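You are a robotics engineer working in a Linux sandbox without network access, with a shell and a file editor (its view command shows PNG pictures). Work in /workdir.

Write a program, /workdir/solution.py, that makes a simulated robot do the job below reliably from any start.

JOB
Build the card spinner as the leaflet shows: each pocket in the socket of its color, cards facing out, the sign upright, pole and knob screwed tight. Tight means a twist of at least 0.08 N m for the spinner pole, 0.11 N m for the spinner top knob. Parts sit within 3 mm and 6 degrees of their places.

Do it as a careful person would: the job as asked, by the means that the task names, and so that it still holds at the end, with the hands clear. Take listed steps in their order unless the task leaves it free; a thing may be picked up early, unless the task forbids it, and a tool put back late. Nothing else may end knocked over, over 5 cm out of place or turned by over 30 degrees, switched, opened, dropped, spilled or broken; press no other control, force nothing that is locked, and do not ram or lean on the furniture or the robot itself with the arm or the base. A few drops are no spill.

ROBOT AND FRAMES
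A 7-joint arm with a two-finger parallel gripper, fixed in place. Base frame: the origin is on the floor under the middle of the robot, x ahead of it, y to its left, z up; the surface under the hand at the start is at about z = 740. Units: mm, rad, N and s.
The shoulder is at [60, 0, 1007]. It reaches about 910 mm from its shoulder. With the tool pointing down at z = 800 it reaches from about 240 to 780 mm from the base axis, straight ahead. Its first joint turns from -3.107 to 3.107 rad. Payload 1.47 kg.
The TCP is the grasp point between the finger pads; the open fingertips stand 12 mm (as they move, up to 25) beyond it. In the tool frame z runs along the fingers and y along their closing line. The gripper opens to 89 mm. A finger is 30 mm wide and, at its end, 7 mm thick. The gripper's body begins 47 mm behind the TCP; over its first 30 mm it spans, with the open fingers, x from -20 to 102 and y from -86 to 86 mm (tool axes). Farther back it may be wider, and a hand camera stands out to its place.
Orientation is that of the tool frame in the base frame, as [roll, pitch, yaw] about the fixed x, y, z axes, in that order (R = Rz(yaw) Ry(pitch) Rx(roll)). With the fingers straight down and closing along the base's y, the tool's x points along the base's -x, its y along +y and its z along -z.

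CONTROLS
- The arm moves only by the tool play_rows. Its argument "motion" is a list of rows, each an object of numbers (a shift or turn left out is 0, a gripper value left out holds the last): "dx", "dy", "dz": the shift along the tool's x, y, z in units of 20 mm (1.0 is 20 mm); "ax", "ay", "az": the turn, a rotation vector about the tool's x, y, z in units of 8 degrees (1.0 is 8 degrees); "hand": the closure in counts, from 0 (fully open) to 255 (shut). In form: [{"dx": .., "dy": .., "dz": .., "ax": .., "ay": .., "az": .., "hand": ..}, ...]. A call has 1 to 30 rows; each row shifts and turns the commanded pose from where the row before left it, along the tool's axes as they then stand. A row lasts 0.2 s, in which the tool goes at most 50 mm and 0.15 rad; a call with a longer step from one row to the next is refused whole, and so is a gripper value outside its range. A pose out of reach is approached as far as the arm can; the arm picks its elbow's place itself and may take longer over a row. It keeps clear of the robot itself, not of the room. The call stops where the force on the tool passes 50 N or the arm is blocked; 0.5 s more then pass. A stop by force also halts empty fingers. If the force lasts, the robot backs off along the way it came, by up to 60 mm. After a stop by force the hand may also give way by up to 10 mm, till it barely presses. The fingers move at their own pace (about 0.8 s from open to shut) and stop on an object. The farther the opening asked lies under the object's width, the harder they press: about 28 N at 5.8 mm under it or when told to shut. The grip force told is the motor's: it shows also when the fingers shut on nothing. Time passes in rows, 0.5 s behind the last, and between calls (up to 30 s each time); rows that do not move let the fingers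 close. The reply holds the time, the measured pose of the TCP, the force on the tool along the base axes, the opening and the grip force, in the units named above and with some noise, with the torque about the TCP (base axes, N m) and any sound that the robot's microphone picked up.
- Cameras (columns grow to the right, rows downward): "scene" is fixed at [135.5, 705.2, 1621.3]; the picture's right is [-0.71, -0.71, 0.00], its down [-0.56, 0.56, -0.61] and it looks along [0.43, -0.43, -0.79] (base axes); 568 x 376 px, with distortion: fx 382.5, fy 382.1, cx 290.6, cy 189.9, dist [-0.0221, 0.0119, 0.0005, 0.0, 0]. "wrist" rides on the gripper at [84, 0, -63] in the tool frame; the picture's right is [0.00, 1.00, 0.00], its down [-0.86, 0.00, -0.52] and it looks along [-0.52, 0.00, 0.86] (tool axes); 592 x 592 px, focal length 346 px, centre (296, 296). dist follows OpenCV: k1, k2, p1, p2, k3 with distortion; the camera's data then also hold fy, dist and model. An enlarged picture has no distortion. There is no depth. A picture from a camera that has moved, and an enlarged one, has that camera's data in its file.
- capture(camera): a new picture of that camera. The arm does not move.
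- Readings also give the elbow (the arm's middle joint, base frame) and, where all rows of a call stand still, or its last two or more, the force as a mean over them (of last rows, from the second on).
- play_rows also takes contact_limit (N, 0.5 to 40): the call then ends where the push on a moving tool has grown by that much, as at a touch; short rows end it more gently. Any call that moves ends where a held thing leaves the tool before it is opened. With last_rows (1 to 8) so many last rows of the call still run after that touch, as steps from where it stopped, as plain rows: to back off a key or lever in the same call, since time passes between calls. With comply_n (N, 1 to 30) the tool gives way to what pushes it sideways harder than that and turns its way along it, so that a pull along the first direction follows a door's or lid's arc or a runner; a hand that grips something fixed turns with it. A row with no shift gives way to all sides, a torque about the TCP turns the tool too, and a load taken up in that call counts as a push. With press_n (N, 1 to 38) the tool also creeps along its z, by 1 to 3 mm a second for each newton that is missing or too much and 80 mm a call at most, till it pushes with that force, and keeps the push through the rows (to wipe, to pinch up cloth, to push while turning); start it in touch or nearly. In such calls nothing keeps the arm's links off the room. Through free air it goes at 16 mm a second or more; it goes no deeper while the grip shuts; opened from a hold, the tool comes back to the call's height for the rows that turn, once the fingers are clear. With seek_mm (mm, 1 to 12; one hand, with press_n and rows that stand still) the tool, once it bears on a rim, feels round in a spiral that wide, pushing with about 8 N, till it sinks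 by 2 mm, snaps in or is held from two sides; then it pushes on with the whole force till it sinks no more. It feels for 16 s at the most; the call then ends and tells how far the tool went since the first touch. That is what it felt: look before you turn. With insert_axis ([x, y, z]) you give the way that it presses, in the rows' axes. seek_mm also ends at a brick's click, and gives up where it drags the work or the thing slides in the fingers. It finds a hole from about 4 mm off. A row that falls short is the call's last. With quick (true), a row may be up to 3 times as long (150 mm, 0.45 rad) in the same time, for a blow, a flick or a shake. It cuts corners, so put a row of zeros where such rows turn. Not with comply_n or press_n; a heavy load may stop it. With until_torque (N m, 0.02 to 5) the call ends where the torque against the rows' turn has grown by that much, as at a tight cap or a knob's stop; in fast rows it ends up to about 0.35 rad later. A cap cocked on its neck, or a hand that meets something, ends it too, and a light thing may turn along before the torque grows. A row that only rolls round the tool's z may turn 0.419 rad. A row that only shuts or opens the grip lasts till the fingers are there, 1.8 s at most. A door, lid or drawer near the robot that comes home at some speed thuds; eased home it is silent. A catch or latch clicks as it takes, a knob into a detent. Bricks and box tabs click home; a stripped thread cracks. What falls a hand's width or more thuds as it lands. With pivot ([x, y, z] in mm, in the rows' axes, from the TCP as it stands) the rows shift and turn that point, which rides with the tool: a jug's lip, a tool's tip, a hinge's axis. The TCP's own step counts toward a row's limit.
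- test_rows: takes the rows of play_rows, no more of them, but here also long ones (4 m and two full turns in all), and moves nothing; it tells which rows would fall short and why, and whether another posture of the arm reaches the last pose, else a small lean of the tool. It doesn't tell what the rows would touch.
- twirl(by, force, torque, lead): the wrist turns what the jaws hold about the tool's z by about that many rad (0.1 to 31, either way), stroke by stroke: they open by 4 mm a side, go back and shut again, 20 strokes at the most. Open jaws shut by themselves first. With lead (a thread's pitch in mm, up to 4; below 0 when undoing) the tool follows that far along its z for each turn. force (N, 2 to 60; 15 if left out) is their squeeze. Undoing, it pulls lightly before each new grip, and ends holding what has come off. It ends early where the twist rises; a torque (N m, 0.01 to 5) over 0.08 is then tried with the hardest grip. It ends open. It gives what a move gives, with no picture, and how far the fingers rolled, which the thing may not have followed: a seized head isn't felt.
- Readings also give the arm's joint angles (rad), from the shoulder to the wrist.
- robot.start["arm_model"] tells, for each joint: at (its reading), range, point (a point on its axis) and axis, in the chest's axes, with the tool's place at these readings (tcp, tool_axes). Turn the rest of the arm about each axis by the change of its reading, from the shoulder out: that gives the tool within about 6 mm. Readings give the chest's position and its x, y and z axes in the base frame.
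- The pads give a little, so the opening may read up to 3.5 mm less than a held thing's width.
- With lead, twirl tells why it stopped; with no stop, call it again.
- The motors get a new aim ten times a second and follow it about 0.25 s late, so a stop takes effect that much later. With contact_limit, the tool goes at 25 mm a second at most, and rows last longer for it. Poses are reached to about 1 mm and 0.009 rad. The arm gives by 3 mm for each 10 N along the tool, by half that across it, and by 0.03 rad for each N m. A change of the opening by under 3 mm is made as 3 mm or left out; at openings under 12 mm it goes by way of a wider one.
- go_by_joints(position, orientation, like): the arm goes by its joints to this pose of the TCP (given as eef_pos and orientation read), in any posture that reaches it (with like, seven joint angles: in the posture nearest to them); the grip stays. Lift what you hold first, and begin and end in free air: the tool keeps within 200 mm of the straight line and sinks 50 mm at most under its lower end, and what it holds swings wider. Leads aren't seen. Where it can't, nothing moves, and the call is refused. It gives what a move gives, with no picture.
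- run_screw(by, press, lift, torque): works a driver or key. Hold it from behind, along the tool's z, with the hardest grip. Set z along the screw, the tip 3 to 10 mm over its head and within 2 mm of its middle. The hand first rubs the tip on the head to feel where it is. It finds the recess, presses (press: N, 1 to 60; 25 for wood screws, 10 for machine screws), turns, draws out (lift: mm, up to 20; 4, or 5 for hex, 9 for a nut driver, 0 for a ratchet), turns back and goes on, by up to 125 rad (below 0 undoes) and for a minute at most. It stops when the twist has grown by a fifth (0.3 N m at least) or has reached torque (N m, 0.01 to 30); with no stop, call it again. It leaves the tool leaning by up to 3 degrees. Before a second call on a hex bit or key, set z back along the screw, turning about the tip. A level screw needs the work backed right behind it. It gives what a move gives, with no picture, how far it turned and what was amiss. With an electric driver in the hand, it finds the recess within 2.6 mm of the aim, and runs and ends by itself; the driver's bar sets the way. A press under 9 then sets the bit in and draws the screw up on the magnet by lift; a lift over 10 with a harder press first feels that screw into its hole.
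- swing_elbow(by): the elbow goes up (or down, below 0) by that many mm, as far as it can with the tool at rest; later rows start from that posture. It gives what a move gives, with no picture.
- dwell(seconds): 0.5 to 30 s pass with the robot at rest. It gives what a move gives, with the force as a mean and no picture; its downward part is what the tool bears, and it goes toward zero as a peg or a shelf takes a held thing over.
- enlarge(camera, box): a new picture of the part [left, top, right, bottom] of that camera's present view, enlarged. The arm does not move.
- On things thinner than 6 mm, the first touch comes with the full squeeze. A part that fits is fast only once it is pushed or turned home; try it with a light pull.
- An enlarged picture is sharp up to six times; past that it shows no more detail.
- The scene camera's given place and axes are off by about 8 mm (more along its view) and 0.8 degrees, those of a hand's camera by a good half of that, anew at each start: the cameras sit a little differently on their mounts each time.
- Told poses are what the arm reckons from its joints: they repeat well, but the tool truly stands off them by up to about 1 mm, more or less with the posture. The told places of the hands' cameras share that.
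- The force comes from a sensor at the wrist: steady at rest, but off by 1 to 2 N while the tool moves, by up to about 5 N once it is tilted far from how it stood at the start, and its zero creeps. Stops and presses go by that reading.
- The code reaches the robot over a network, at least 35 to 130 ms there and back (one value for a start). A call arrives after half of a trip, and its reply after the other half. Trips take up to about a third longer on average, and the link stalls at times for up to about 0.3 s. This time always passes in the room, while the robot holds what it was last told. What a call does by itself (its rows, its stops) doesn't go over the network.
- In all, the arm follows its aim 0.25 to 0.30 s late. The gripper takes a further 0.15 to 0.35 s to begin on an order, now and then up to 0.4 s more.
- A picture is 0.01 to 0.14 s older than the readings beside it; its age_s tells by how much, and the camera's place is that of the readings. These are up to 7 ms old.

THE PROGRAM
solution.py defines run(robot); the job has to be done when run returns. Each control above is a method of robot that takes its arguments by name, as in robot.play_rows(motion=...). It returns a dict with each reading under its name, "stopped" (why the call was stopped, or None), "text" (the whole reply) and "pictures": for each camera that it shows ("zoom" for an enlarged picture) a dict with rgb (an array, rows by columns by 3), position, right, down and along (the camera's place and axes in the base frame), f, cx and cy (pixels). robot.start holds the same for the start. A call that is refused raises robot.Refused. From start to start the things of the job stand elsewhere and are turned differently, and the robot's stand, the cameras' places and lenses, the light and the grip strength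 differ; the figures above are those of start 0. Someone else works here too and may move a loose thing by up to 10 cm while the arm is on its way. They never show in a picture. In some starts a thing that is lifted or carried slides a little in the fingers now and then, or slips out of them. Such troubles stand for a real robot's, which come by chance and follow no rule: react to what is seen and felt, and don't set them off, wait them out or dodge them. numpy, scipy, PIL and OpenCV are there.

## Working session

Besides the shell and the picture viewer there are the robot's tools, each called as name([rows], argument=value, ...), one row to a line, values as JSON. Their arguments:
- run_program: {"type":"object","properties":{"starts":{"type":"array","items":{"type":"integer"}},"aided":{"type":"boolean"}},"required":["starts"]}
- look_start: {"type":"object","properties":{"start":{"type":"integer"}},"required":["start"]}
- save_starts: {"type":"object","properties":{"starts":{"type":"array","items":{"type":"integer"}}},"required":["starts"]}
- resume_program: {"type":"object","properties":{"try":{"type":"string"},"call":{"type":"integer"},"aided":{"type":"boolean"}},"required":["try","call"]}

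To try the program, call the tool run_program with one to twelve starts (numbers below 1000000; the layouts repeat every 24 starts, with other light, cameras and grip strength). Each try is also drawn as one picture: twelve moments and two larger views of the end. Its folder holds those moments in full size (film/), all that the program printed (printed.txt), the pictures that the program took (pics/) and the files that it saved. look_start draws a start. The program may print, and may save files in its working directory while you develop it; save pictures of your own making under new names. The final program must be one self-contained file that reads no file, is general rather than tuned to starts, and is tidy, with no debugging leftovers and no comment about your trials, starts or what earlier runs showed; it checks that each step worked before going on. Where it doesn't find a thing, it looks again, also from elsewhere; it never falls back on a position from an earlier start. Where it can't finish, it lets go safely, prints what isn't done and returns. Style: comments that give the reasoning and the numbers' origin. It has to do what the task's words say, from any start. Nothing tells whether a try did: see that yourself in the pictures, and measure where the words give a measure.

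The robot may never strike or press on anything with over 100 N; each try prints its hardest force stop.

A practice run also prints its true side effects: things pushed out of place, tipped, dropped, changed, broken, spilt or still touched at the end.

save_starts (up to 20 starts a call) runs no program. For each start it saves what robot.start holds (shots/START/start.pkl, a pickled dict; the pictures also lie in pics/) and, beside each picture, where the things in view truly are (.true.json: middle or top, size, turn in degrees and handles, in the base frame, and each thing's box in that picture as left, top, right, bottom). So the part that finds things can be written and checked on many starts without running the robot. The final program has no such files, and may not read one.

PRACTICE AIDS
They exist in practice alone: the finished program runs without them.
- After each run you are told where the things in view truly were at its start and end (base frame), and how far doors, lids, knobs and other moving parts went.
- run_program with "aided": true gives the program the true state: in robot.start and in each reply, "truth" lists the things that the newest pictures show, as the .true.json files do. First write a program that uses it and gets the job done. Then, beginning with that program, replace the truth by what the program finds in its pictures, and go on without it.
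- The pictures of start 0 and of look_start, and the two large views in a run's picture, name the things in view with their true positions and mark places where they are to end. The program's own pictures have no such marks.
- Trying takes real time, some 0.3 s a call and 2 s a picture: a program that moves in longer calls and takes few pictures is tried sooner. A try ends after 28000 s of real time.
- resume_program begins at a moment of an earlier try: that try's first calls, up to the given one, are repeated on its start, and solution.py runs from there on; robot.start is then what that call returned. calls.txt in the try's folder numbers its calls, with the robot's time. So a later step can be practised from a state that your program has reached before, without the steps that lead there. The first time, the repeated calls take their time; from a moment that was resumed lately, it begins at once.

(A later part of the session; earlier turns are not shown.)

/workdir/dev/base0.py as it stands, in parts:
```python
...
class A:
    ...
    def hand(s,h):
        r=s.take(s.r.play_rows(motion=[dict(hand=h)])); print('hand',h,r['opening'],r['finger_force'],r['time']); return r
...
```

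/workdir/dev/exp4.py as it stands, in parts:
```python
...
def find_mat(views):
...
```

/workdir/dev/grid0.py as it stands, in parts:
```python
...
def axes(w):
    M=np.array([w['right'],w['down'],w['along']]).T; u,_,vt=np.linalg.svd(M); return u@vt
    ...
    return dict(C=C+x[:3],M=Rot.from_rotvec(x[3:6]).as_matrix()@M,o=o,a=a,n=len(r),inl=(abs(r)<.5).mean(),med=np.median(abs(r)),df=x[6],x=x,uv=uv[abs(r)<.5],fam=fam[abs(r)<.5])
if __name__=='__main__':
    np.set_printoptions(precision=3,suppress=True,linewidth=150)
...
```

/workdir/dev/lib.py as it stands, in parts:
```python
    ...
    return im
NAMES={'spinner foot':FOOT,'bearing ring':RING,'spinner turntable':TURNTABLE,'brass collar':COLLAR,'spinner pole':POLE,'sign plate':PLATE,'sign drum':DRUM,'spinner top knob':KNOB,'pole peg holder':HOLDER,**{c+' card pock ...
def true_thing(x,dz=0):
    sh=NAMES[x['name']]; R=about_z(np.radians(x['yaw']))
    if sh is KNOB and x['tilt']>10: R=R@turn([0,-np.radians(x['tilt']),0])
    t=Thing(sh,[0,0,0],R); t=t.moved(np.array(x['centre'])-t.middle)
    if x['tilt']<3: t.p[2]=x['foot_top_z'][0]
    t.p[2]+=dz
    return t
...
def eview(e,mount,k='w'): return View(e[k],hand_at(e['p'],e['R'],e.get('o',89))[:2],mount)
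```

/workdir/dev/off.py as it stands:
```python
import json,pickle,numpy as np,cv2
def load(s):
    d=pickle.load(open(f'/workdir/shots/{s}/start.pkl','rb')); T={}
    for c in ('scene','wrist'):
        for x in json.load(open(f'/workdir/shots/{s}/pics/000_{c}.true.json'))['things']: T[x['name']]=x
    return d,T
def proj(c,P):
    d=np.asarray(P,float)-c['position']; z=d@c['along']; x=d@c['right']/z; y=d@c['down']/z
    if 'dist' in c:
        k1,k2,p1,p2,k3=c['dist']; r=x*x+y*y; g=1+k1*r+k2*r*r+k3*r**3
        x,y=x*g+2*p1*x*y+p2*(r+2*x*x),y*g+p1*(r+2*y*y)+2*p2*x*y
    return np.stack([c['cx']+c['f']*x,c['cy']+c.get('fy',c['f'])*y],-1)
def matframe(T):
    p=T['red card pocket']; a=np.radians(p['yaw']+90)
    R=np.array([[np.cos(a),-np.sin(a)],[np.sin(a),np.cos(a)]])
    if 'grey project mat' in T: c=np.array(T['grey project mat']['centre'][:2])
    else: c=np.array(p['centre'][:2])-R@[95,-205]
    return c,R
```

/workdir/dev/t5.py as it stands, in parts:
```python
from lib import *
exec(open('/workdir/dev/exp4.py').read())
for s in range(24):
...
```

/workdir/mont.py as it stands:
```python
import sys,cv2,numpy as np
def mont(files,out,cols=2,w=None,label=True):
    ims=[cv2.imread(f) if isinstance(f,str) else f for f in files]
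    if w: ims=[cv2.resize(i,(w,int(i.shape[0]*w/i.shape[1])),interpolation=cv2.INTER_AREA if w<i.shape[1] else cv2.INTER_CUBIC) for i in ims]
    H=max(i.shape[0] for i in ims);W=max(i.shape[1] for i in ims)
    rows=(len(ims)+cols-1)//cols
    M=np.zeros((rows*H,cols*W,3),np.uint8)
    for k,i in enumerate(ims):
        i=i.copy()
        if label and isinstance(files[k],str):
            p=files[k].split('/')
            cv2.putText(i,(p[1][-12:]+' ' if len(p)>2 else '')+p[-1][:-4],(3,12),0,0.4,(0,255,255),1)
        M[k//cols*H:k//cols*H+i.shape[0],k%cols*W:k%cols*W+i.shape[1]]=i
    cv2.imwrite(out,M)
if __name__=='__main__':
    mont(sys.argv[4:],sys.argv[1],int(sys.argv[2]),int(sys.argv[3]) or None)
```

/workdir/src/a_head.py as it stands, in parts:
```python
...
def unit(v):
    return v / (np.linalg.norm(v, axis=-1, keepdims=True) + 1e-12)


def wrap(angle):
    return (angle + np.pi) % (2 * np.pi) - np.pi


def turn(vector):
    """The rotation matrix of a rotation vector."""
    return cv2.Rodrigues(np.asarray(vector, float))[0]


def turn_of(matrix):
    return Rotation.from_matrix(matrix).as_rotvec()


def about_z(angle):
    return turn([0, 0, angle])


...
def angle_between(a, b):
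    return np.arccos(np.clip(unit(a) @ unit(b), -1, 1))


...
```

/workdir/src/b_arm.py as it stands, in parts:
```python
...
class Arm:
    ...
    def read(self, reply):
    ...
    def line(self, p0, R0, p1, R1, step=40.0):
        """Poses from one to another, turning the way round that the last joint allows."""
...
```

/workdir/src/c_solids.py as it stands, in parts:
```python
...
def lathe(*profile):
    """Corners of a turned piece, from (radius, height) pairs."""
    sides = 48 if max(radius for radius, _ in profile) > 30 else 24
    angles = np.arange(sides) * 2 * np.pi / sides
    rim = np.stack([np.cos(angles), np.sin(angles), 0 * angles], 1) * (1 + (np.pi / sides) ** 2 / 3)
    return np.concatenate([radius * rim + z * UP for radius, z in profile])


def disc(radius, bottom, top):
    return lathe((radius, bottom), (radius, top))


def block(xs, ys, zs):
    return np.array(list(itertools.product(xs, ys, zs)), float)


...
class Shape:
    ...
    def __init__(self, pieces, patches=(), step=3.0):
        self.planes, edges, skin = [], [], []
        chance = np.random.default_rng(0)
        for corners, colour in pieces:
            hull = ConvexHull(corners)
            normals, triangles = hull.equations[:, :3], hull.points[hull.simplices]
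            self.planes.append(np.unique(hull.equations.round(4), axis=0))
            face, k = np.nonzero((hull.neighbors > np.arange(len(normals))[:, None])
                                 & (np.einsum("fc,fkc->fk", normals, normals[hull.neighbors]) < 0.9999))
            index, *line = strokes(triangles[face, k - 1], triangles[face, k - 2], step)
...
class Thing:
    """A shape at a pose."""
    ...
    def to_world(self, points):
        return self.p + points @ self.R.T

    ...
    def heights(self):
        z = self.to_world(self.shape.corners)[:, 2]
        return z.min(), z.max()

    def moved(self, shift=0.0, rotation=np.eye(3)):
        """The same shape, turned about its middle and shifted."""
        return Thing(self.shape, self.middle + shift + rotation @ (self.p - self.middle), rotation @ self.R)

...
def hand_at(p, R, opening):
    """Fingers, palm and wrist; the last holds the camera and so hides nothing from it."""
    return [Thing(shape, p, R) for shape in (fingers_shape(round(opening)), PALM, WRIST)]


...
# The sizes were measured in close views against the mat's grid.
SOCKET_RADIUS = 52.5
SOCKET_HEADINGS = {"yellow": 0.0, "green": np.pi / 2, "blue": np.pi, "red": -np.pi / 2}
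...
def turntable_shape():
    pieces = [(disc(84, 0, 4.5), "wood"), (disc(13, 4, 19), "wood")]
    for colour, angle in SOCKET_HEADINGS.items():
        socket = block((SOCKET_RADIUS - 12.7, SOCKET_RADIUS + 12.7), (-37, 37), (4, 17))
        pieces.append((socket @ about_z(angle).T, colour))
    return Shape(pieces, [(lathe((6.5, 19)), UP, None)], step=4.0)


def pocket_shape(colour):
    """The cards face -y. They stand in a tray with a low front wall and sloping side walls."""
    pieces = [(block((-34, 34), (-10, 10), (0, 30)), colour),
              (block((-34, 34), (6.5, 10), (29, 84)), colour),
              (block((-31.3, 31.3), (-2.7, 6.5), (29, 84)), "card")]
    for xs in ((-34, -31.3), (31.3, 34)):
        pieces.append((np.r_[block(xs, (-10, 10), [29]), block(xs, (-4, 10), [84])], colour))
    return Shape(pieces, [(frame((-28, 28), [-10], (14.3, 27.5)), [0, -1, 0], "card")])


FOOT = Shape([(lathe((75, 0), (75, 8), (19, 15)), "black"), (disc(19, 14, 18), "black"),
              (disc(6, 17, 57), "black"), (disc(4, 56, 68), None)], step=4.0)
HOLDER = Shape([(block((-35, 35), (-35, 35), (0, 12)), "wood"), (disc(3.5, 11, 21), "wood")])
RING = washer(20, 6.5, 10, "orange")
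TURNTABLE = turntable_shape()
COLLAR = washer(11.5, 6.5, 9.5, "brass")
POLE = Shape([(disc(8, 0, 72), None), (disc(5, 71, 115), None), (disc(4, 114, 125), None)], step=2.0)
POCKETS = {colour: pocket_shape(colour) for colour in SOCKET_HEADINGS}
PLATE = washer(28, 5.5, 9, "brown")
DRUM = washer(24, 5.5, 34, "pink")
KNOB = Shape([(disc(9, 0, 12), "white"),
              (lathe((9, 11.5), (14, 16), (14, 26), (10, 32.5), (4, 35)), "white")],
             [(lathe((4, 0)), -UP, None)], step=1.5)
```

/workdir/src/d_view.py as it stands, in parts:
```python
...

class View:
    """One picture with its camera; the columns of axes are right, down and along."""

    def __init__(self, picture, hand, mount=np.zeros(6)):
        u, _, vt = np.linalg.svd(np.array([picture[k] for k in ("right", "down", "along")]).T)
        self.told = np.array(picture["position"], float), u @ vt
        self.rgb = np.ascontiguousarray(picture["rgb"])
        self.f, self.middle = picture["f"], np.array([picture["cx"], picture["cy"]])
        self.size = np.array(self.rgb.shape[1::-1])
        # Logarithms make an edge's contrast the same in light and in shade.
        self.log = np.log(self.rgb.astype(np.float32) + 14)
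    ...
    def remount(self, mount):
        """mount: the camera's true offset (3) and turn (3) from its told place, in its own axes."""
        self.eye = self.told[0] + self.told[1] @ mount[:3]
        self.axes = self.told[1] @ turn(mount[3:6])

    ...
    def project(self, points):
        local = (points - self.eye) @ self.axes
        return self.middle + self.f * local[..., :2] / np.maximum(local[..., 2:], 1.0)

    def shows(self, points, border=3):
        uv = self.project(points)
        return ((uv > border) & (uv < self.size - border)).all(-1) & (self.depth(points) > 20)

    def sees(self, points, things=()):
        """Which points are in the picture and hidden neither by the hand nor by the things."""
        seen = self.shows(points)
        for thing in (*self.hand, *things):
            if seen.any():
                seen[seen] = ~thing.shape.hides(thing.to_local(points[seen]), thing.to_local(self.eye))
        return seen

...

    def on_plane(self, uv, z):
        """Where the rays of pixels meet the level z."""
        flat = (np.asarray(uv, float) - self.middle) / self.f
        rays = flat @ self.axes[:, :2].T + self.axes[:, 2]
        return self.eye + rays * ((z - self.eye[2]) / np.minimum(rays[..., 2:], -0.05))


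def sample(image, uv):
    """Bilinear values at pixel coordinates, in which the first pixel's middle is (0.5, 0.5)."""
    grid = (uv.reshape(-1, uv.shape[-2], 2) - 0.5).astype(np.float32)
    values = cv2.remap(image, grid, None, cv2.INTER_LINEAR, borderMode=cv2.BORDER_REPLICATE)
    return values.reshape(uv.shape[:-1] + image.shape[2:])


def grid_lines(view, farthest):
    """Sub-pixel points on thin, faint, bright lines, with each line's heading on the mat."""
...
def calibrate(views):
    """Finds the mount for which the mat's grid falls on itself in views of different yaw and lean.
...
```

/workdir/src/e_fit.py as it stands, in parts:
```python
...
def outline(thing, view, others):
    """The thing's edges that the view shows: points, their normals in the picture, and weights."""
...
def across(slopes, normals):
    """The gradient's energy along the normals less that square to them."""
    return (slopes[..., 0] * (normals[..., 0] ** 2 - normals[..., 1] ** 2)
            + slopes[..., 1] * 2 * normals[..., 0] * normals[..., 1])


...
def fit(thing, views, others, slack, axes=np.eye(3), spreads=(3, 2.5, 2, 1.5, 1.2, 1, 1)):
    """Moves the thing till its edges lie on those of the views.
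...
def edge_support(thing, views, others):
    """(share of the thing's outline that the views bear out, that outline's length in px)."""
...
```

View /workdir/tmp/m.png

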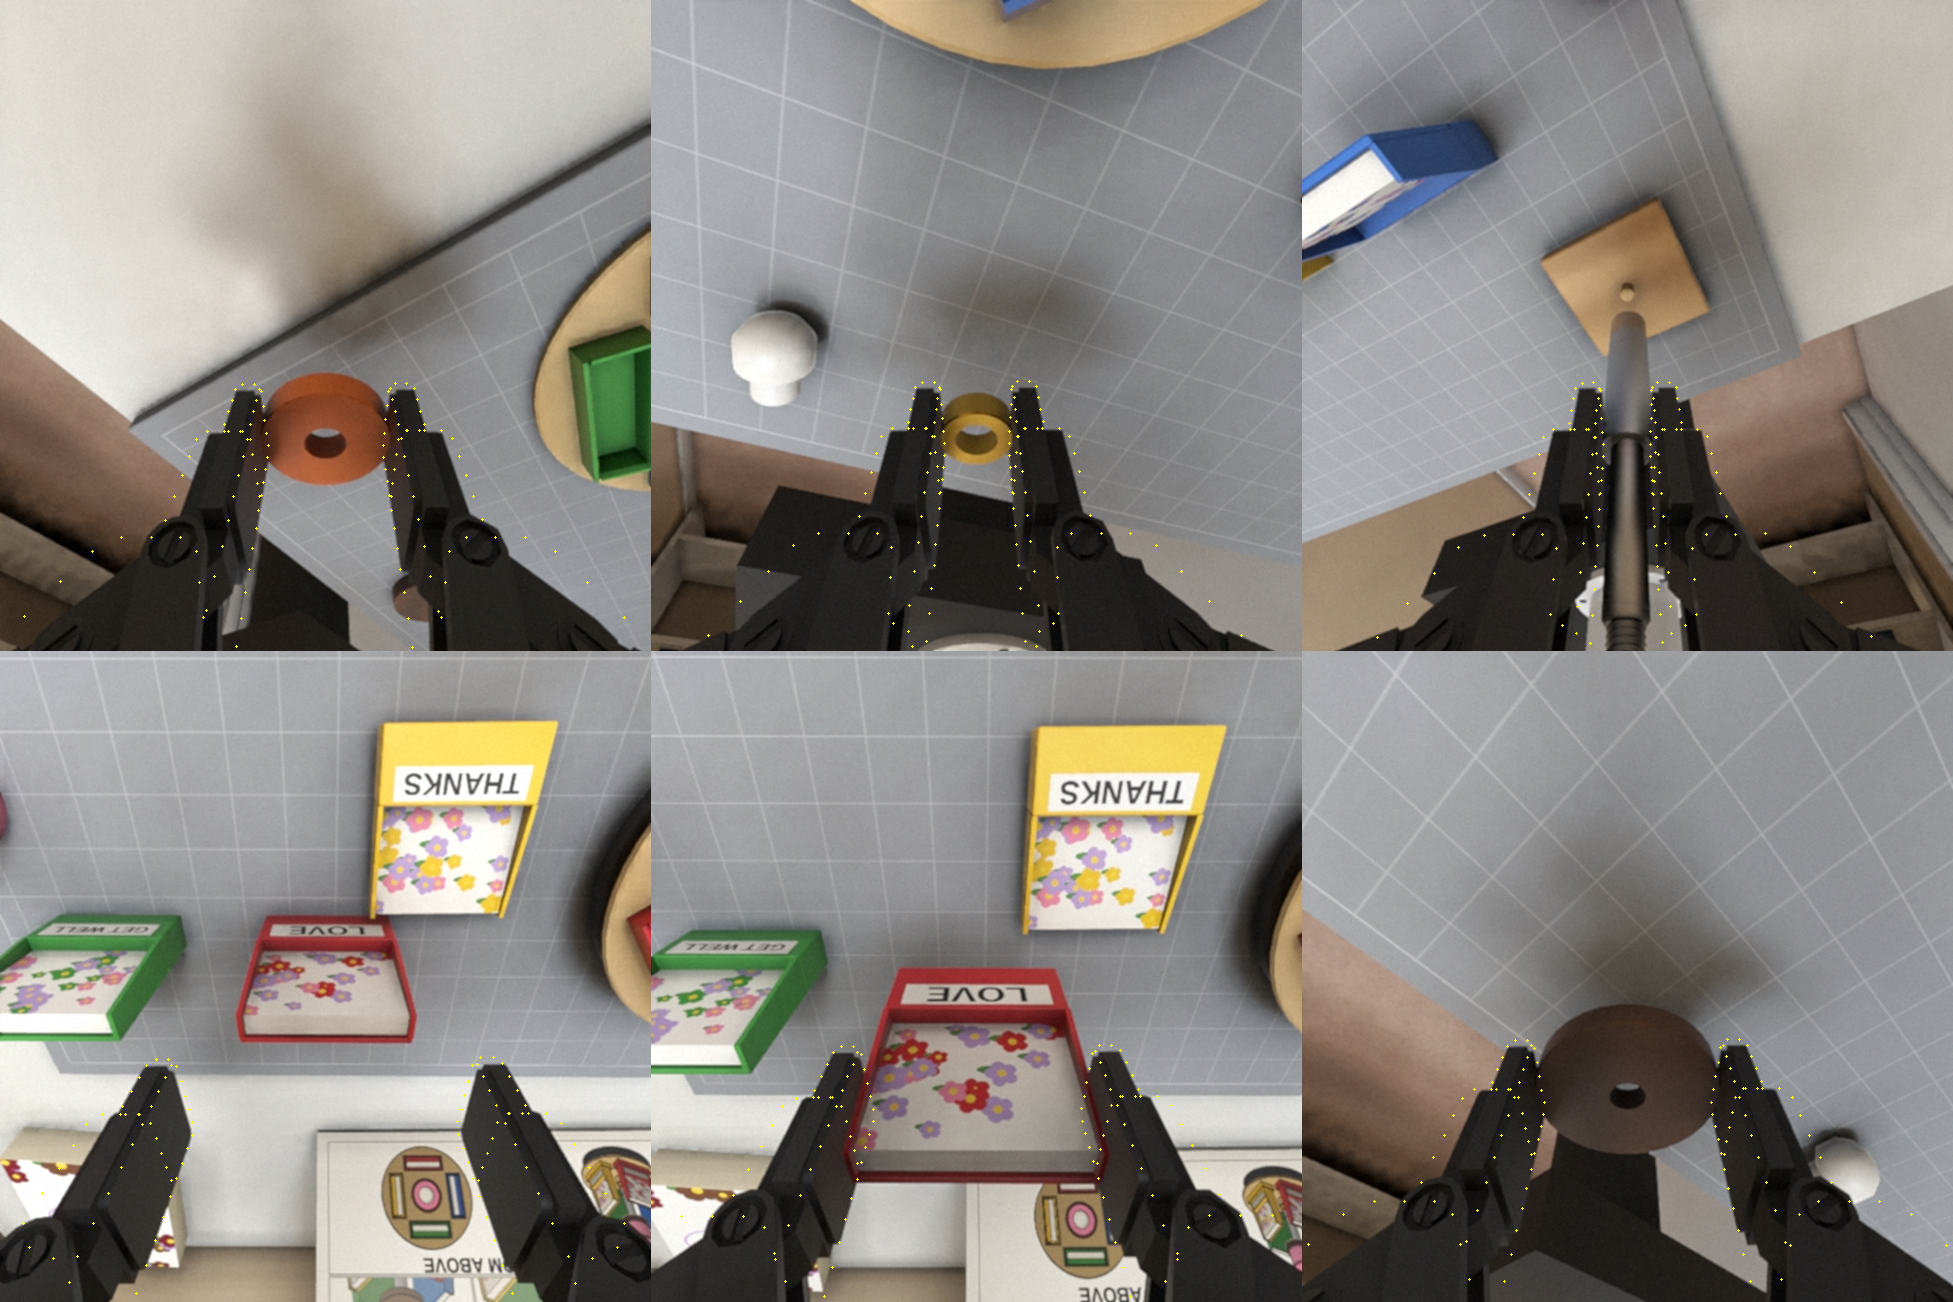

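```bash
cd /workdir && python3 - <<'E'
p='src/c_solids.py'; s=open(p).read()
s=s.replace("SOCKET_RADIUS = 52.5","SOCKET_RADIUS = 54.5")
s=s.replace('''[(disc(84, 0, 4.5), "wood"), (disc(13, 4, 19), "wood")]''','''[(lathe((80, 0), (83.7, 3.5), (83.7, 4.7)), "wood"), (disc(13, 4.5, 19), "wood")]''')
s=s.replace('''block((SOCKET_RADIUS - 12.7, SOCKET_RADIUS + 12.7), (-37, 37), (4, 17))''','''block((SOCKET_RADIUS - 12.9, SOCKET_RADIUS + 12.9), (-37.3, 37.3), (4.5, 16))''')
s=s.replace('''(6.5, 10), (29, 84)), colour)''','''(6.5, 10), (29, 83.5)), colour)''').replace('''(-2.7, 6.5), (29, 84)), "card")''','''(-2.7, 6.5), (29, 82)), "card")''').replace("block(xs, (-4, 10), [84])","block(xs, (-3.4, 10), [83.5])").replace("(14.3, 27.5)","(14, 27.4)")
s=s.replace('''(lathe((75, 0), (75, 8), (19, 15)), "black"), (disc(19, 14, 18), "black")''','''(lathe((75, 0), (75, 8), (20, 16)), "black"), (disc(20, 15.8, 18), "black")''')
s=s.replace('''(0, 12)), "wood"), (disc(3.5, 11, 21), "wood")''','''(0, 11)), "wood"), (disc(3.5, 10, 21), "wood")''')
open(p,'w').write(s)
E
cat >> dev/lib.py <<'E'
def run_dir(r,s=None): return sorted(glob.glob(f'/workdir/runs/{r:03d}_start{"*" if s is None else s}'))
def load_run(d):
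    """list of dicts: pic, p, R, o, T (truth so far), call"""
    L=pickle.load(open(d+'/log.pkl','rb')); files=sorted(glob.glob(d+'/pics/*.png'),key=lambda f:int(f.split('/')[-1].split('_')[0])); files=[f for f in files if not f.split('/')[-1].startswith('000_')]
    out=[]; T={}; k=0
    for i,(name,kw,e) in enumerate(L):
        if 'eef_pos' in e: p=np.array(e['eef_pos']); R=Rotation.from_euler('xyz',e['orientation']).as_matrix(); o=e['opening']
        t=e.get('truth',[]); t=t['things'] if isinstance(t,dict) else t
        T={**T,**{x['name']:x for x in t}}
        for c,pic in (e.get('pictures') or {}).items():
            if 'rgb' not in pic:
                pic=dict(pic); pic['rgb']=cv2.imread(files[k])[...,::-1].copy(); k+=1
            out.append(dict(cam=c if c!='zoom' else 'zoom '+kw['camera'],w=pic,p=p,R=R,o=o,T=T,now={x['name'] for x in t},call=i))
    return out
def survey_views(d):
    E=[e for e in load_run(d) if e['cam']=='wrist']; vs=[eview(e,np.zeros(6)) for e in E[:8]]
    m,z,a,sh=calibrate(vs[1:]); [v.remount(m) for v in vs]
    return vs,z,a,E[7]['T']
E
cat > dev/t8.py <<'E'
from lib import *
import collections
S=collections.defaultdict(list); DB={}
for d in run_dir(11)+run_dir(10):
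    vs,z,a,T=survey_views(d); TT={n:true_thing(x,z-749) for n,x in T.items() if n in NAMES}
    DB[d]=([(dict(rgb=v.rgb,position=v.eye,right=v.axes[:,0],down=v.axes[:,1],along=v.axes[:,2],f=v.f,cx=296,cy=296),v.hand[0].p,v.hand[0].R) for v in vs],z,a,T)
    greys=[]
    for v in vs:
        uv,h=grid_lines(v,600); g=np.median(sample(cv2.GaussianBlur(v.log,(0,0),2.5),uv[None,abs(wrap(4*(h-a)))<.3])[0],axis=0); greys.append(g)
        for n,t in TT.items():
            P=t.to_world(t.shape.skin[:400]); N=t.shape.skin_normals[:400]@t.R.T
            ok=((N*unit(v.eye-P)).sum(1)>.3); ok[ok]=v.sees(P[ok],TT.values())
            if ok.sum()<5: continue
            c=sample(v.log,v.project(P[ok])[None])[0]-g
            for col,cc in zip(t.shape.skin_colours[:400][ok],c): S[col or n].append(cc)
    print(d[-2:],np.exp(np.array(greys)[[0,1,2,3,5]]).round().astype(int).tolist())
pickle.dump(DB,open('/workdir/tmp/db.pkl','wb'))
im=np.full((900,1800,3),255,np.uint8)
cols=dict(black=(0,0,0),orange=(0,128,255),wood=(120,180,220),yellow=(0,220,220),green=(0,160,0),blue=(255,0,0),red=(0,0,220),brass=(0,120,140),brown=(40,60,110),pink=(200,130,255),white=(160,160,160),card=(255,200,120))
for k,c in S.items():
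    c=np.array(c); a=c[:,0]-c[:,1]; b=(c[:,0]+c[:,1])/2-c[:,2]; L=c.mean(1); h=np.degrees(np.arctan2(b,a)); s=np.hypot(a,b)
    q=lambda x:np.percentile(x,[5,25,50,75,95])
    print('%-14s'%k,len(c),'hue',q(h).round(),'sat',q(s),'L',q(L))
    if k in cols:
        for i in np.random.permutation(len(c))[:1500]:
            cv2.circle(im,(int(400+a[i]*250),int(520-b[i]*250)),1,cols[k],-1); cv2.circle(im,(int(950+s[i]*350),int(300-L[i]*300)),1,cols[k],-1)
cv2.imwrite('/workdir/tmp/m.png',im)
E
python3 dev/t8.py
```

```text
24 [[198, 194, 189], [185, 181, 175], [180, 176, 171], [187, 183, 178], [179, 174, 167]]
25 [[158, 160, 162], [162, 163, 165], [159, 161, 164], [149, 151, 152], [154, 155, 155]]
27 [[182, 183, 186], [191, 192, 196], [197, 200, 203], [168, 170, 173], [186, 187, 190]]
28 [[159, 168, 182], [156, 165, 178], [165, 176, 190], [165, 175, 189], [151, 159, 171]]
29 [[155, 147, 142], [168, 161, 155], [160, 153, 149], [152, 147, 142], [148, 142, 137]]
30 [[149, 152, 153], [161, 164, 165], [146, 149, 149], [148, 151, 152], [149, 151, 151]]
35 [[151, 164, 174], [168, 182, 193], [149, 162, 172], [149, 163, 171], [147, 160, 168]]
37 [[134, 140, 144], [144, 150, 155], [140, 146, 151], [141, 147, 151], [134, 139, 143]]
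40 [[177, 177, 176], [166, 167, 166], [167, 168, 167], [154, 154, 153], [172, 172, 169]]
41 [[139, 145, 150], [154, 161, 166], [149, 156, 162], [137, 143, 147], [136, 142, 146]]
42 [[140, 141, 142], [156, 158, 160], [155, 156, 158], [153, 154, 155], [139, 139, 140]]
45 [[157, 179, 194], [158, 179, 195], [151, 172, 188], [142, 162, 176], [151, 171, 185]]
26 [[137, 140, 142], [155, 158, 159], [163, 166, 168], [157, 161, 162], [132, 134, 135]]
black          14501 hue [-100.   35.   46.   54.   70.] sat [0.01 0.03 0.05 0.07 0.1 ] L [-1.04 -0.86 -0.79 -0.65 -0.35]
spinner foot   185 hue [52. 58. 60. 62. 66.] sat [0.05 0.1  0.15 0.21 0.27] L [-0.56 -0.31 -0.16 -0.03  0.26]
bearing ring   656 hue [-78.  37.  47.  53.  58.] sat [0.03 0.27 0.76 1.14 1.57] L [-1.6  -1.19 -0.79 -0.57 -0.17]
orange         10505 hue [44. 52. 54. 57. 60.] sat [0.45 0.77 0.9  1.04 1.22] L [-0.96 -0.27 -0.16 -0.05  0.04]
red            3886 hue [22. 24. 25. 27. 34.] sat [0.25 0.68 0.91 1.07 1.32] L [-1.12 -0.85 -0.72 -0.57 -0.24]
card           9143 hue [-28.  34.  56.  67. 105.] sat [0.04 0.08 0.11 0.19 0.57] L [-0.59 -0.26 -0.06  0.11  0.4 ]
yellow         4357 hue [70. 76. 78. 80. 82.] sat [0.4  0.78 1.03 1.29 1.69] L [-0.92 -0.61 -0.43 -0.25  0.01]
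green          2888 hue [113. 145. 149. 151. 158.] sat [0.13 0.37 0.53 0.62 0.77] L [-1.13 -0.88 -0.7  -0.55 -0.25]
blue           2994 hue [-124. -122. -119. -115. -101.] sat [0.17 0.47 0.64 0.78 1.  ] L [-1.01 -0.78 -0.63 -0.48 -0.24]
spinner pole   2772 hue [30. 56. 61. 64. 68.] sat [0.03 0.09 0.18 0.47 0.62] L [-0.67 -0.48 -0.38 -0.28 -0.01]
white          5905 hue [56. 62. 64. 67. 75.] sat [0.03 0.06 0.08 0.1  0.14] L [-0.53 -0.08  0.17  0.3   0.4 ]
wood           11119 hue [61. 64. 66. 68. 74.] sat [0.34 0.41 0.47 0.53 0.6 ] L [-0.65 -0.25 -0.1  -0.    0.12]
spinner turntable 108 hue [66. 68. 69. 70. 72.] sat [0.3  0.36 0.42 0.51 0.66] L [-0.9  -0.59 -0.35 -0.01  0.23]
brass          7208 hue [63. 70. 72. 74. 79.] sat [0.13 0.53 0.79 0.94 1.12] L [-0.9  -0.69 -0.41 -0.15  0.24]
brass collar   2245 hue [-119.   63.   71.   74.   77.] sat [0.03 0.19 0.64 0.96 1.29] L [-1.37 -1.05 -0.81 -0.6  -0.22]
brown          9187 hue [43. 48. 50. 52. 54.] sat [0.09 0.26 0.33 0.4  0.49] L [-1.22 -0.64 -0.55 -0.46 -0.31]
sign plate     335 hue [-127.  -61.   43.   50.   55.] sat [0.01 0.05 0.16 0.31 0.58] L [-1.89 -1.61 -0.98 -0.68 -0.55]
pink           7403 hue [ 8. 11. 12. 16. 25.] sat [0.22 0.39 0.45 0.48 0.55] L [-0.68 -0.38  0.05  0.18  0.25]
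sign drum      198 hue [ 6.  9. 11. 14. 18.] sat [0.42 0.55 0.67 0.78 0.94] L [-1.49 -1.12 -0.87 -0.47  0.08]
spinner top knob 96 hue [56. 61. 65. 67. 76.] sat [0.06 0.08 0.13 0.18 0.33] L [-1.49 -1.17 -0.73 -0.35  0.05]
```

View /workdir/tmp/m.png

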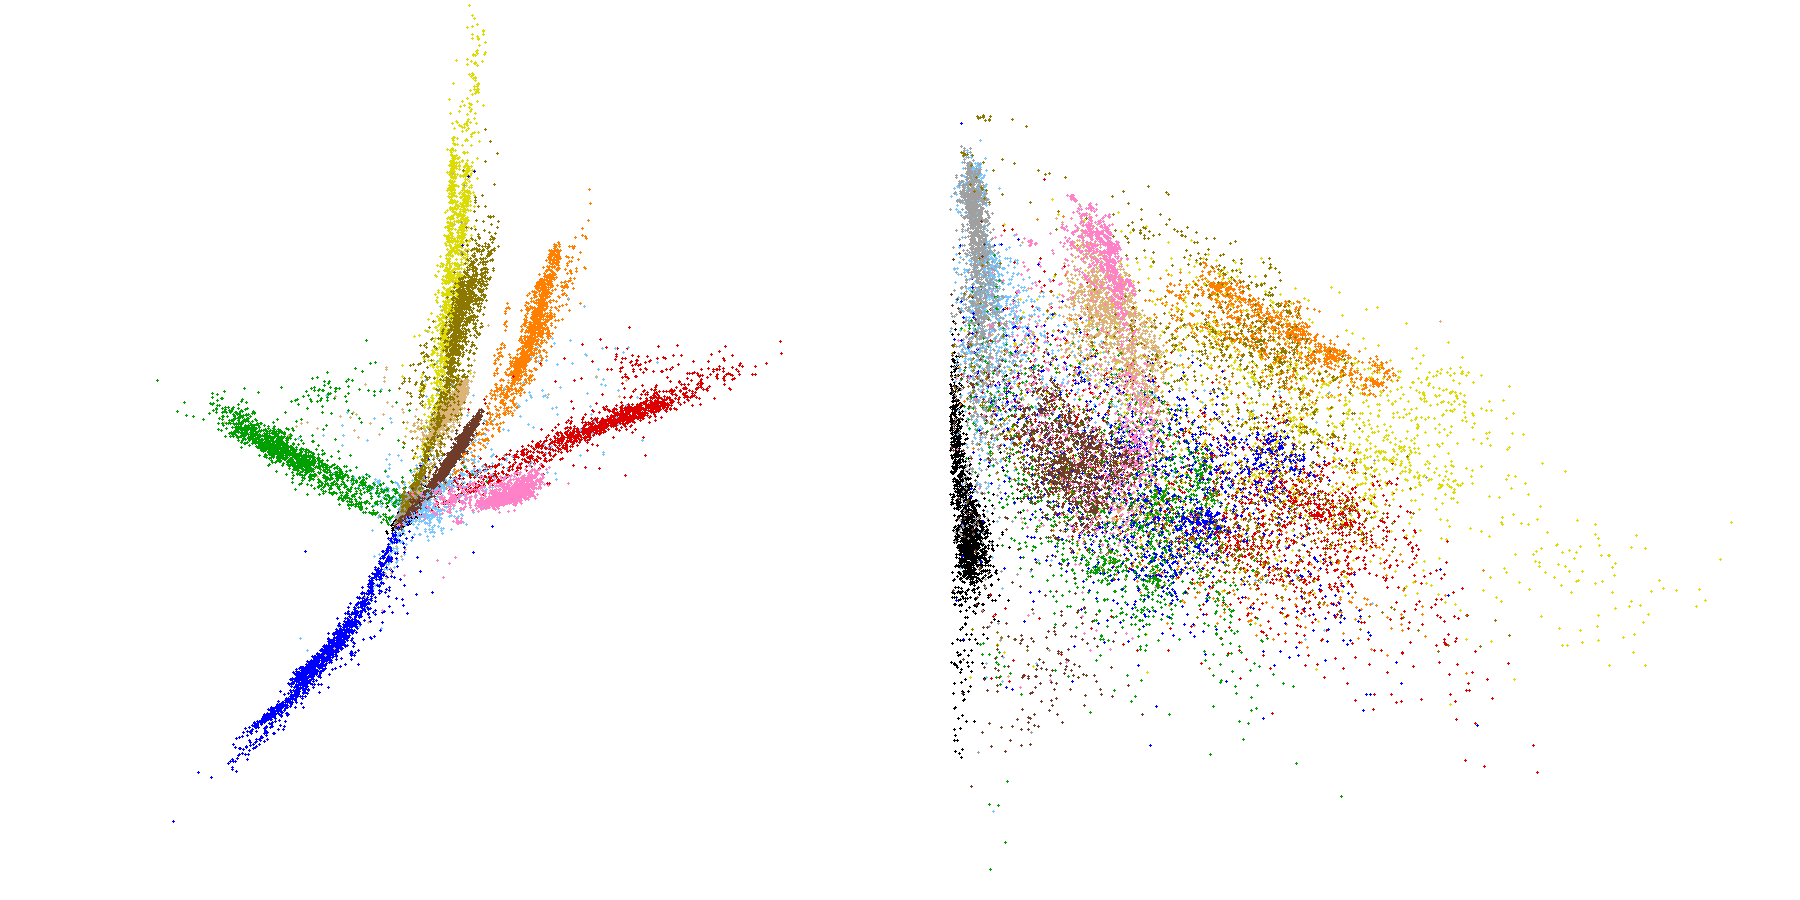

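```bash
cd /workdir && python3 - <<'E'
p='src/d_view.py'; s=open(p).read()
s=s.replace('''    def on_plane(self, uv, z):''','''    def paint(self, colour):
        """A map that is 1 where the picture has that colour, judged against the mat's grey."""
        if colour not in self.paints:
            red, green, blue = cv2.split(cv2.GaussianBlur(self.log, (0, 0), 0.7) - np.float32(self.grey))
            depth, hue = cv2.cartToPolar(red - green, (red + green) / 2 - blue, angleInDegrees=True)
            light = (red + green + blue) / 3
            if colour == "odd":
                level = np.clip(128 + 100 * light, 0, 255).astype(np.uint8)
                mask = (depth < 0.25) & (cv2.absdiff(level, cv2.medianBlur(level, 51)) > 10)
            else:
                mask = np.all([(low <= value) & (value <= high)
                               for value, (low, high) in zip((hue, depth, light), COLOURS[colour])], 0)
            self.paints[colour] = mask.astype(np.float32)
        return self.paints[colour]

    def on_plane(self, uv, z):''')
s=s.replace('''

class View:''','''
# Ranges of hue (degrees), depth of colour and lightness, all from logarithms relative to the mat.
# Besides these, "odd" is any grey that stands out from the grey around it.
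ANY = (-9, 360)
COLOURS = {
    "pink": ((0, 20), (0.25, 0.8), ANY), "red": ((18, 38), (0.45, 9), ANY),
    "orange": ((42, 63), (0.6, 9), ANY), "brown": ((40, 57), (0.15, 0.62), (-9, -0.25)),
    "wood": ((57, 76), (0.28, 0.75), ANY), "brass": ((63, 84), (0.4, 9), ANY),
    "yellow": ((71, 90), (0.55, 9), ANY), "green": ((120, 168), (0.25, 9), ANY),
    "blue": ((222, 258), (0.25, 9), ANY), "black": (ANY, (0, 0.16), (-9, -0.4)),
    "white": (ANY, (0, 0.18), (0.03, 9)), "card": (ANY, (0, 0.28), ANY)}


class View:''',1)
open(p,'w').write(s)
E
cat >> src/e_fit.py <<'E'


def painted_skin(thing, view, others, most=250):
    """Points of known colour on the faces that the view shows: points, colours, areas in px."""
    shape = thing.shape
    points, colours = thing.to_world(shape.skin[:most]), shape.skin_colours[:most]
    facing = ((shape.skin_normals[:most] @ thing.R.T) * unit(view.eye - points)).sum(1)
    keep = (facing > 0.2) & colours.astype(bool)
    keep[keep] = view.sees(points[keep], [thing, *others])
    return points[keep], colours[keep], facing[keep] * (view.f / view.depth(points[keep])) ** 2


def paint_support(thing, views, others, shifts=np.zeros((1, 3))):
    """For each shift, the share of the thing's skin that shows its colour (a half if none is known)."""
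    found, area = np.full(len(shifts), 0.5e-6), 1e-6
    for view in views:
        points, colours, areas = painted_skin(thing, view, others)
        for colour in set(colours):
            uv = view.project(points[colours == colour] + shifts[:, None])
            found += sample(view.paint(colour), uv) @ areas[colours == colour]
        area += areas.sum()
    return found / area


def best_shift(thing, views, others, shifts):
    """(rough score, thing) at the shift where edges and colours agree best."""
    found, length = np.zeros(len(shifts)), 30.0
    for view in views:
        points, normals, weights = outline(thing, view, others)
        if len(points):
            skip = len(points) // 120 + 1
            slopes = sample(view.slopes, view.project(points[::skip] + shifts[:, None]))
            found += (across(slopes, normals[::skip]) / slopes[..., 2]) @ weights[::skip] * skip
            length += weights.sum()
    scores = found / length + 0.7 * paint_support(thing, views, others, shifts)
    return scores.max(), thing.moved(shifts[scores.argmax()])


def lattice(first, second, reach, step):
    """Shifts within the plane of two directions."""
    ticks = np.arange(-(reach // step), reach // step + 1) * step
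    return (ticks[:, None, None] * first + ticks[:, None] * second).reshape(-1, 3)
E
cat > dev/t9.py <<'E'
from lib import *
import time
DB=pickle.load(open('/workdir/tmp/db.pkl','rb'))
X,Y=np.eye(3)[:2]
def lying(*v): return [turn(np.radians(a)) for a in v]
ST={POLE:(None,[(np.eye(3),1),(turn([0,np.pi/2,0]),24)]),KNOB:('odd',[(turn([0,-np.pi/2,0]),12),(np.eye(3),1),(turn([0,-2.2,0]),12)]),TURNTABLE:('wood',[(np.eye(3),24)]),FOOT:('black',[(np.eye(3),1)]),HOLDER:('wood',[(np.eye(3),24)])}
for sh,c in ((RING,'orange'),(COLLAR,'brass'),(PLATE,'brown'),(DRUM,'pink')): ST[sh]=(c,[(np.eye(3),1),(turn([0,np.pi/2,0]),12)])
for c,sh in POCKETS.items(): ST[sh]=(c,[(np.eye(3),24),(turn([-np.pi/2,0,0]),24),(turn([np.pi/2,0,0]),24)])
def seeds(shape,colour,views,others,c,M,z,n=5):
    xs,ys=np.arange(-235,245,4.),np.arange(-500,500,4.)
    cells=c+np.stack(np.meshgrid(xs,ys,[0],indexing='ij'),-1)[:,:,0]@M.T
    cells[...,2]=z+min(np.ptp(shape.corners,axis=0))/2*(2 if shape in POCKETS.values() else 1)
    votes,seen=np.zeros((2,)+cells.shape[:2])
    for v in views:
        m=np.ones(v.rgb.shape[:2],np.uint8)
        for t in [*others,*v.hand]:
            for corners in t.shape.pieces:
                P=t.to_world(corners[0])
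                if (v.depth(P)>5).all(): cv2.fillConvexPoly(m,cv2.convexHull(np.clip(v.project(P),-5e3,5e3).astype(np.int32)),0)
        m=cv2.erode(m,np.ones((5,5))).astype(np.float32)
        uv=v.project(cells); ok=v.shows(cells)*sample(m,uv)
        votes+=ok*sample(v.paint(colour),uv); seen+=ok
    heat=ndimage.gaussian_filter(votes/np.maximum(seen,1),shape.radius/4/2.2)
    pk=np.argwhere((heat==ndimage.maximum_filter(heat,7))&(heat>.04)); pk=pk[np.argsort(-heat[tuple(pk.T)])][:n]
    return cells[tuple(pk.T)]
def search(shape,views,others,c,M,z):
    colour,stances=ST[shape]; S=seeds(shape,colour,views,others,c,M,z,8 if colour=='odd' else 4); best=(0,None,0,0,0)
    for R,ny in stances:
        for k,s in enumerate(S):
            cand=[]
            for yaw in np.arange(ny)*2*np.pi/ny:
                t=Thing(shape,[0,0,0],about_z(yaw)@R); t=t.moved(s-t.middle); t=t.moved([0,0,z-t.heights[0]])
                cand.append(best_shift(t,views,others,lattice(X,Y,min(30,shape.radius*.6+8),3 if shape.radius>25 else 2)))
            cand.sort(key=lambda c:-c[0])
            for sc,t in cand[:2]:
                t1=fit(t,views,others,np.array([5,5,.3,.003,.003,.2]),spreads=(4,3,2.5,2,1.5,1,1))
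                t2=fit(t,views,others,np.array([5,5,5,.2,.2,.2]),spreads=(5,4,3,3,2.5,2,1.5,1,1))
                for tt,pen in ((t1,0),(t2,.07)):
                    e,ln=edge_support(tt,views,others); e*=ln/(ln+20); pt=paint_support(tt,views,others)[0]
                    ALL.append((round(e+.5*pt-pen,2),tt))
                    if e+.5*pt-pen>best[0]: best=(e+.5*pt-pen,tt,e,pt,k+.5*(pen>0))
    return best
exec(open('/workdir/dev/exp4.py').read().split('def run')[0])
def getviews(d):
    pics,z,a,T=DB[d]; vs=[View(p,hand_at(tp,tR,89)[:2]) for p,tp,tR in pics]
    for v in vs:
        uv,h=grid_lines(v,600); v.grey=np.median(sample(cv2.GaussianBlur(v.log,(0,0),2.5),uv[None,abs(wrap(4*(h-a)))<.3])[0],axis=0)
    return vs,z,T
if __name__=='__main__':
  for d in list(DB)[int(sys.argv[1]):int(sys.argv[2])]:
    vs,z,T=getviews(d); c,M=find_mat(vs[:4]); vs=vs[1:4]; found={}; t0=time.time(); line=[]
    for n in ['spinner foot','spinner turntable']+[k+' card pocket' for k in POCKETS]+['pole peg holder','bearing ring','sign drum','sign plate','brass collar','spinner top knob']:
        ALL=[]
        sc,t,e,pt,k=search(NAMES[n],vs,list(found.values()),c,M,z); found[n]=t; tr=true_thing(T[n],z-749)
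        if n=='pole peg holder': found['pole']=Thing(POLE,t.p+[0,0,12])
        err=np.linalg.norm(t.middle-tr.middle); ang=np.degrees(angle_between(t.R[:,2],tr.R[:,2]) if 'pocket' not in n and 'table' not in n else np.linalg.norm(turn_of(t.R@tr.R.T)))
        far=max([s for s,x in ALL if np.linalg.norm(x.middle-tr.middle)>20],default=0)
        line.append('%s %.2f/%.2f(%.2f) k%s d%.1f a%.0f'%(n.split()[-1 if 'pocket' not in n else 0][:5],e,pt,far,k,err,ang))
    print(d[-2:],'%.0fs'%(time.time()-t0),' | '.join(line),flush=True)
E
sed -i 's/        self.planes, edges, skin = \[\], \[\], \[\]/        self.pieces, self.patches, self.planes, edges, skin = pieces, patches, [], [], []/' src/c_solids.py
export OMP_NUM_THREADS=1 OPENBLAS_NUM_THREADS=1; (python3 dev/t9.py 0 7 > tmp/a.txt & python3 dev/t9.py 7 13 > tmp/b.txt; wait); cat tmp/a.txt tmp/b.txt
```

```text
24 13s foot 0.84/0.90(0.44) k0.0 d0.6 a0 | turnt 0.85/0.86(0.36) k1.0 d0.4 a0 | yello 0.73/0.77(0.66) k0.0 d0.2 a0 | green 0.85/0.91(0.74) k0.0 d0.7 a0 | blue 0.78/0.97(0.74) k0.0 d0.5 a1 | red 0.85/0.85(0.74) k0.0 d0.3 a1 | holde 0.79/0.94(0.69) k1.0 d1.1 a0 | ring 0.80/0.79(0.00) k0.0 d0.1 a0 | drum 0.85/0.92(0.00) k0.0 d0.4 a0 | plate 0.89/0.96(0.79) k0.0 d0.3 a0 | colla 0.81/0.90(0.63) k0.0 d0.6 a0 | knob 0.68/0.89(0.56) k4.0 d0.8 a3
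25 11s foot 0.82/0.91(0.44) k0.0 d0.5 a0 | turnt 0.85/0.89(0.35) k0.0 d0.8 a0 | yello 0.76/0.91(0.61) k0.0 d0.7 a0 | green 0.85/0.90(0.74) k0.0 d0.3 a1 | blue 0.76/0.97(0.66) k0.0 d0.4 a0 | red 0.82/0.85(0.66) k0.0 d0.2 a0 | holde 0.84/0.93(0.83) k0.0 d0.7 a0 | ring 0.70/0.85(0.00) k0.0 d0.3 a0 | drum 0.84/0.93(0.00) k0.0 d0.7 a0 | plate 0.89/0.90(0.78) k0.0 d0.8 a0 | colla 0.78/0.42(0.00) k0.0 d0.7 a0 | knob 0.75/0.83(0.73) k0.0 d0.7 a3
27 13s foot 0.78/0.91(0.44) k0.0 d2.1 a0 | turnt 0.88/0.90(0.38) k0.0 d2.0 a0 | yello 0.76/0.84(0.80) k0.0 d1.8 a0 | green 0.82/0.89(0.72) k0.0 d2.0 a0 | blue 0.80/1.00(0.63) k0.0 d1.9 a0 | red 0.81/0.85(0.70) k0.0 d2.2 a0 | holde 0.80/0.93(0.71) k0.0 d2.4 a0 | ring 0.81/0.71(0.68) k0.0 d1.1 a0 | drum 0.86/0.68(0.00) k0.0 d1.4 a0 | plate 0.91/0.95(0.80) k0.0 d1.6 a0 | colla 0.66/0.94(0.61) k0.0 d1.6 a0 | knob 0.75/0.86(0.73) k2.0 d1.7 a0
28 12s foot 0.81/0.97(0.50) k0.0 d0.6 a0 | turnt 0.88/0.92(0.40) k0.0 d1.1 a0 | yello 0.76/0.91(0.74) k0.0 d0.8 a0 | green 0.88/0.92(0.85) k0.0 d0.8 a0 | blue 0.79/0.99(0.64) k0.0 d0.6 a0 | red 0.82/0.85(0.70) k0.0 d0.7 a0 | holde 0.82/0.92(0.78) k0.0 d0.6 a0 | ring 0.79/0.91(0.67) k0.0 d0.8 a0 | drum 0.83/0.96(0.00) k0.0 d0.7 a0 | plate 0.89/0.93(0.82) k0.0 d0.8 a0 | colla 0.83/0.89(0.00) k0.0 d0.9 a0 | knob 0.50/0.79(0.75) k7.0 d10.9 a99
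29 11s foot 0.79/0.91(0.53) k0.0 d0.8 a0 | turnt 0.87/0.91(0.40) k0.0 d0.6 a1 | yello 0.78/0.93(0.65) k0.0 d1.1 a0 | green 0.84/0.90(0.73) k0.0 d0.5 a0 | blue 0.77/0.99(0.68) k0.0 d0.7 a0 | red 0.82/0.88(0.63) k0.0 d0.9 a0 | holde 0.78/0.94(0.73) k0.0 d1.1 a0 | ring 0.80/0.93(0.67) k0.0 d0.2 a0 | drum 0.86/0.90(0.00) k0.0 d1.0 a0 | plate 0.82/0.95(0.82) k0.0 d0.4 a0 | colla 0.89/0.83(0.00) k0.0 d0.7 a0 | knob 0.68/0.69(0.82) k1.0 d1.0 a0
30 13s foot 0.82/0.92(0.48) k0.0 d1.3 a0 | turnt 0.91/0.90(0.40) k0.0 d0.9 a0 | yello 0.78/0.92(0.67) k0.0 d1.3 a0 | green 0.85/0.87(0.79) k0.0 d1.2 a0 | blue 0.82/1.00(0.75) k0.0 d1.4 a0 | red 0.84/0.86(0.74) k0.0 d1.5 a0 | holde 0.80/0.93(0.82) k0.0 d0.9 a0 | ring 0.81/0.93(0.75) k0.0 d0.8 a0 | drum 0.64/0.78(0.00) k0.5 d4.9 a12 | plate 0.92/0.94(0.71) k0.0 d1.0 a0 | colla 0.79/0.84(0.00) k0.0 d1.2 a0 | knob 0.65/0.79(0.71) k2.0 d0.6 a0
35 13s foot 0.78/1.00(0.42) k0.0 d1.6 a0 | turnt 0.88/0.91(0.38) k0.0 d0.7 a0 | yello 0.78/0.82(0.66) k0.0 d0.7 a0 | green 0.86/0.90(0.73) k0.0 d1.0 a1 | blue 0.79/0.95(0.61) k0.0 d0.5 a0 | red 0.82/0.86(0.69) k0.0 d0.5 a0 | holde 0.82/0.92(0.71) k0.0 d0.7 a0 | ring 0.82/0.91(0.60) k0.0 d1.1 a0 | drum 0.67/0.98(0.00) k0.5 d2.9 a13 | plate 0.93/0.91(0.78) k0.0 d0.7 a0 | colla 0.87/0.87(0.00) k0.0 d1.0 a0 | knob 0.71/0.84(0.84) k3.0 d0.3 a0
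37 12s foot 0.88/0.83(0.48) k0.0 d0.2 a0 | turnt 0.89/0.90(0.35) k0.0 d0.8 a1 | yello 0.76/0.93(0.80) k0.0 d0.4 a0 | green 0.84/0.91(0.68) k0.0 d0.6 a1 | blue 0.78/0.98(0.70) k0.0 d0.6 a0 | red 0.84/0.86(0.67) k0.0 d0.9 a0 | holde 0.81/0.94(0.73) k0.0 d1.6 a0 | ring 0.88/0.93(0.00) k0.0 d0.7 a0 | drum 0.86/0.94(0.00) k0.0 d0.9 a0 | plate 0.87/0.97(0.76) k0.0 d0.5 a0 | colla 0.72/0.94(0.00) k0.0 d0.9 a0 | knob 0.62/0.82(0.67) k2.0 d1.2 a6
40 13s foot 0.85/0.90(0.46) k0.0 d0.2 a0 | turnt 0.86/0.88(0.36) k0.0 d1.2 a0 | yello 0.75/0.85(0.59) k0.0 d0.7 a1 | green 0.87/0.91(0.81) k0.0 d1.1 a0 | blue 0.80/0.98(0.68) k0.0 d0.4 a1 | red 0.82/0.86(0.63) k0.0 d1.1 a1 | holde 0.82/0.93(0.81) k0.0 d0.8 a0 | ring 0.87/0.92(0.79) k0.0 d0.6 a0 | drum 0.79/0.98(0.00) k0.0 d0.4 a0 | plate 0.83/0.97(0.79) k0.0 d0.6 a0 | colla 0.84/0.79(0.00) k0.0 d0.6 a0 | knob 0.77/0.87(0.83) k1.0 d0.9 a1
41 12s foot 0.84/0.80(0.44) k0.0 d0.4 a0 | turnt 0.90/0.88(0.36) k0.0 d0.5 a0 | yello 0.78/0.79(0.62) k0.0 d0.5 a0 | green 0.86/0.89(0.84) k0.0 d0.8 a0 | blue 0.82/0.97(0.61) k0.0 d0.4 a0 | red 0.81/0.86(0.60) k0.0 d0.5 a0 | holde 0.78/0.90(0.69) k0.0 d1.0 a0 | ring 0.89/0.94(0.75) k0.0 d0.3 a0 | drum 0.84/0.95(0.00) k0.0 d0.3 a0 | plate 0.91/0.96(0.96) k0.0 d0.3 a0 | colla 0.90/0.88(0.00) k0.0 d0.4 a0 | knob 0.79/0.76(0.74) k0.0 d0.5 a0
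42 13s foot 0.83/0.82(0.45) k0.0 d0.5 a0 | turnt 0.87/0.89(0.35) k0.0 d0.7 a0 | yello 0.79/0.85(0.65) k0.0 d0.1 a0 | green 0.89/0.88(0.88) k0.0 d0.5 a0 | blue 0.81/0.96(0.72) k0.0 d1.2 a0 | red 0.78/0.86(0.61) k0.0 d0.3 a0 | holde 0.86/0.93(0.91) k0.0 d1.0 a0 | ring 0.88/0.93(0.86) k0.0 d0.5 a0 | drum 0.85/0.94(0.00) k0.0 d0.6 a0 | plate 0.93/0.96(0.79) k1.0 d0.4 a0 | colla 0.78/0.96(0.00) k0.0 d0.4 a0 | knob 0.73/0.71(0.85) k0.0 d1.0 a1
45 11s foot 0.83/0.99(0.52) k0.5 d2.6 a1 | turnt 0.88/0.92(0.34) k0.0 d0.7 a1 | yello 0.80/0.88(0.87) k0.0 d1.0 a0 | green 0.85/0.89(0.76) k0.0 d0.7 a0 | blue 0.81/1.00(0.79) k0.0 d1.1 a1 | red 0.81/0.84(0.73) k0.0 d0.7 a1 | holde 0.78/0.93(0.77) k1.0 d0.7 a0 | ring 0.82/0.93(0.83) k0.0 d0.7 a0 | drum 0.89/0.94(0.00) k0.0 d0.2 a0 | plate 0.91/0.91(0.71) k0.0 d0.3 a0 | colla 0.73/0.93(0.00) k0.0 d0.7 a0 | knob 0.73/0.83(0.80) k1.0 d1.0 a89
26 12s foot 0.82/0.88(0.43) k0.0 d1.1 a0 | turnt 0.85/0.91(0.32) k0.0 d1.1 a0 | yello 0.77/0.82(0.58) k0.0 d0.7 a0 | green 0.82/0.90(0.71) k0.0 d0.9 a0 | blue 0.80/0.96(0.57) k0.0 d0.7 a0 | red 0.82/0.85(0.64) k0.0 d0.9 a0 | holde 0.82/0.93(0.75) k0.0 d1.2 a0 | ring 0.91/0.92(0.75) k0.0 d1.2 a0 | drum 0.88/0.91(0.00) k0.0 d1.1 a0 | plate 0.86/0.92(0.89) k0.0 d0.9 a0 | colla 0.76/0.91(0.00) k0.5 d2.4 a8 | knob 0.65/0.63(0.50) k1.0 d0.5 a0
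```

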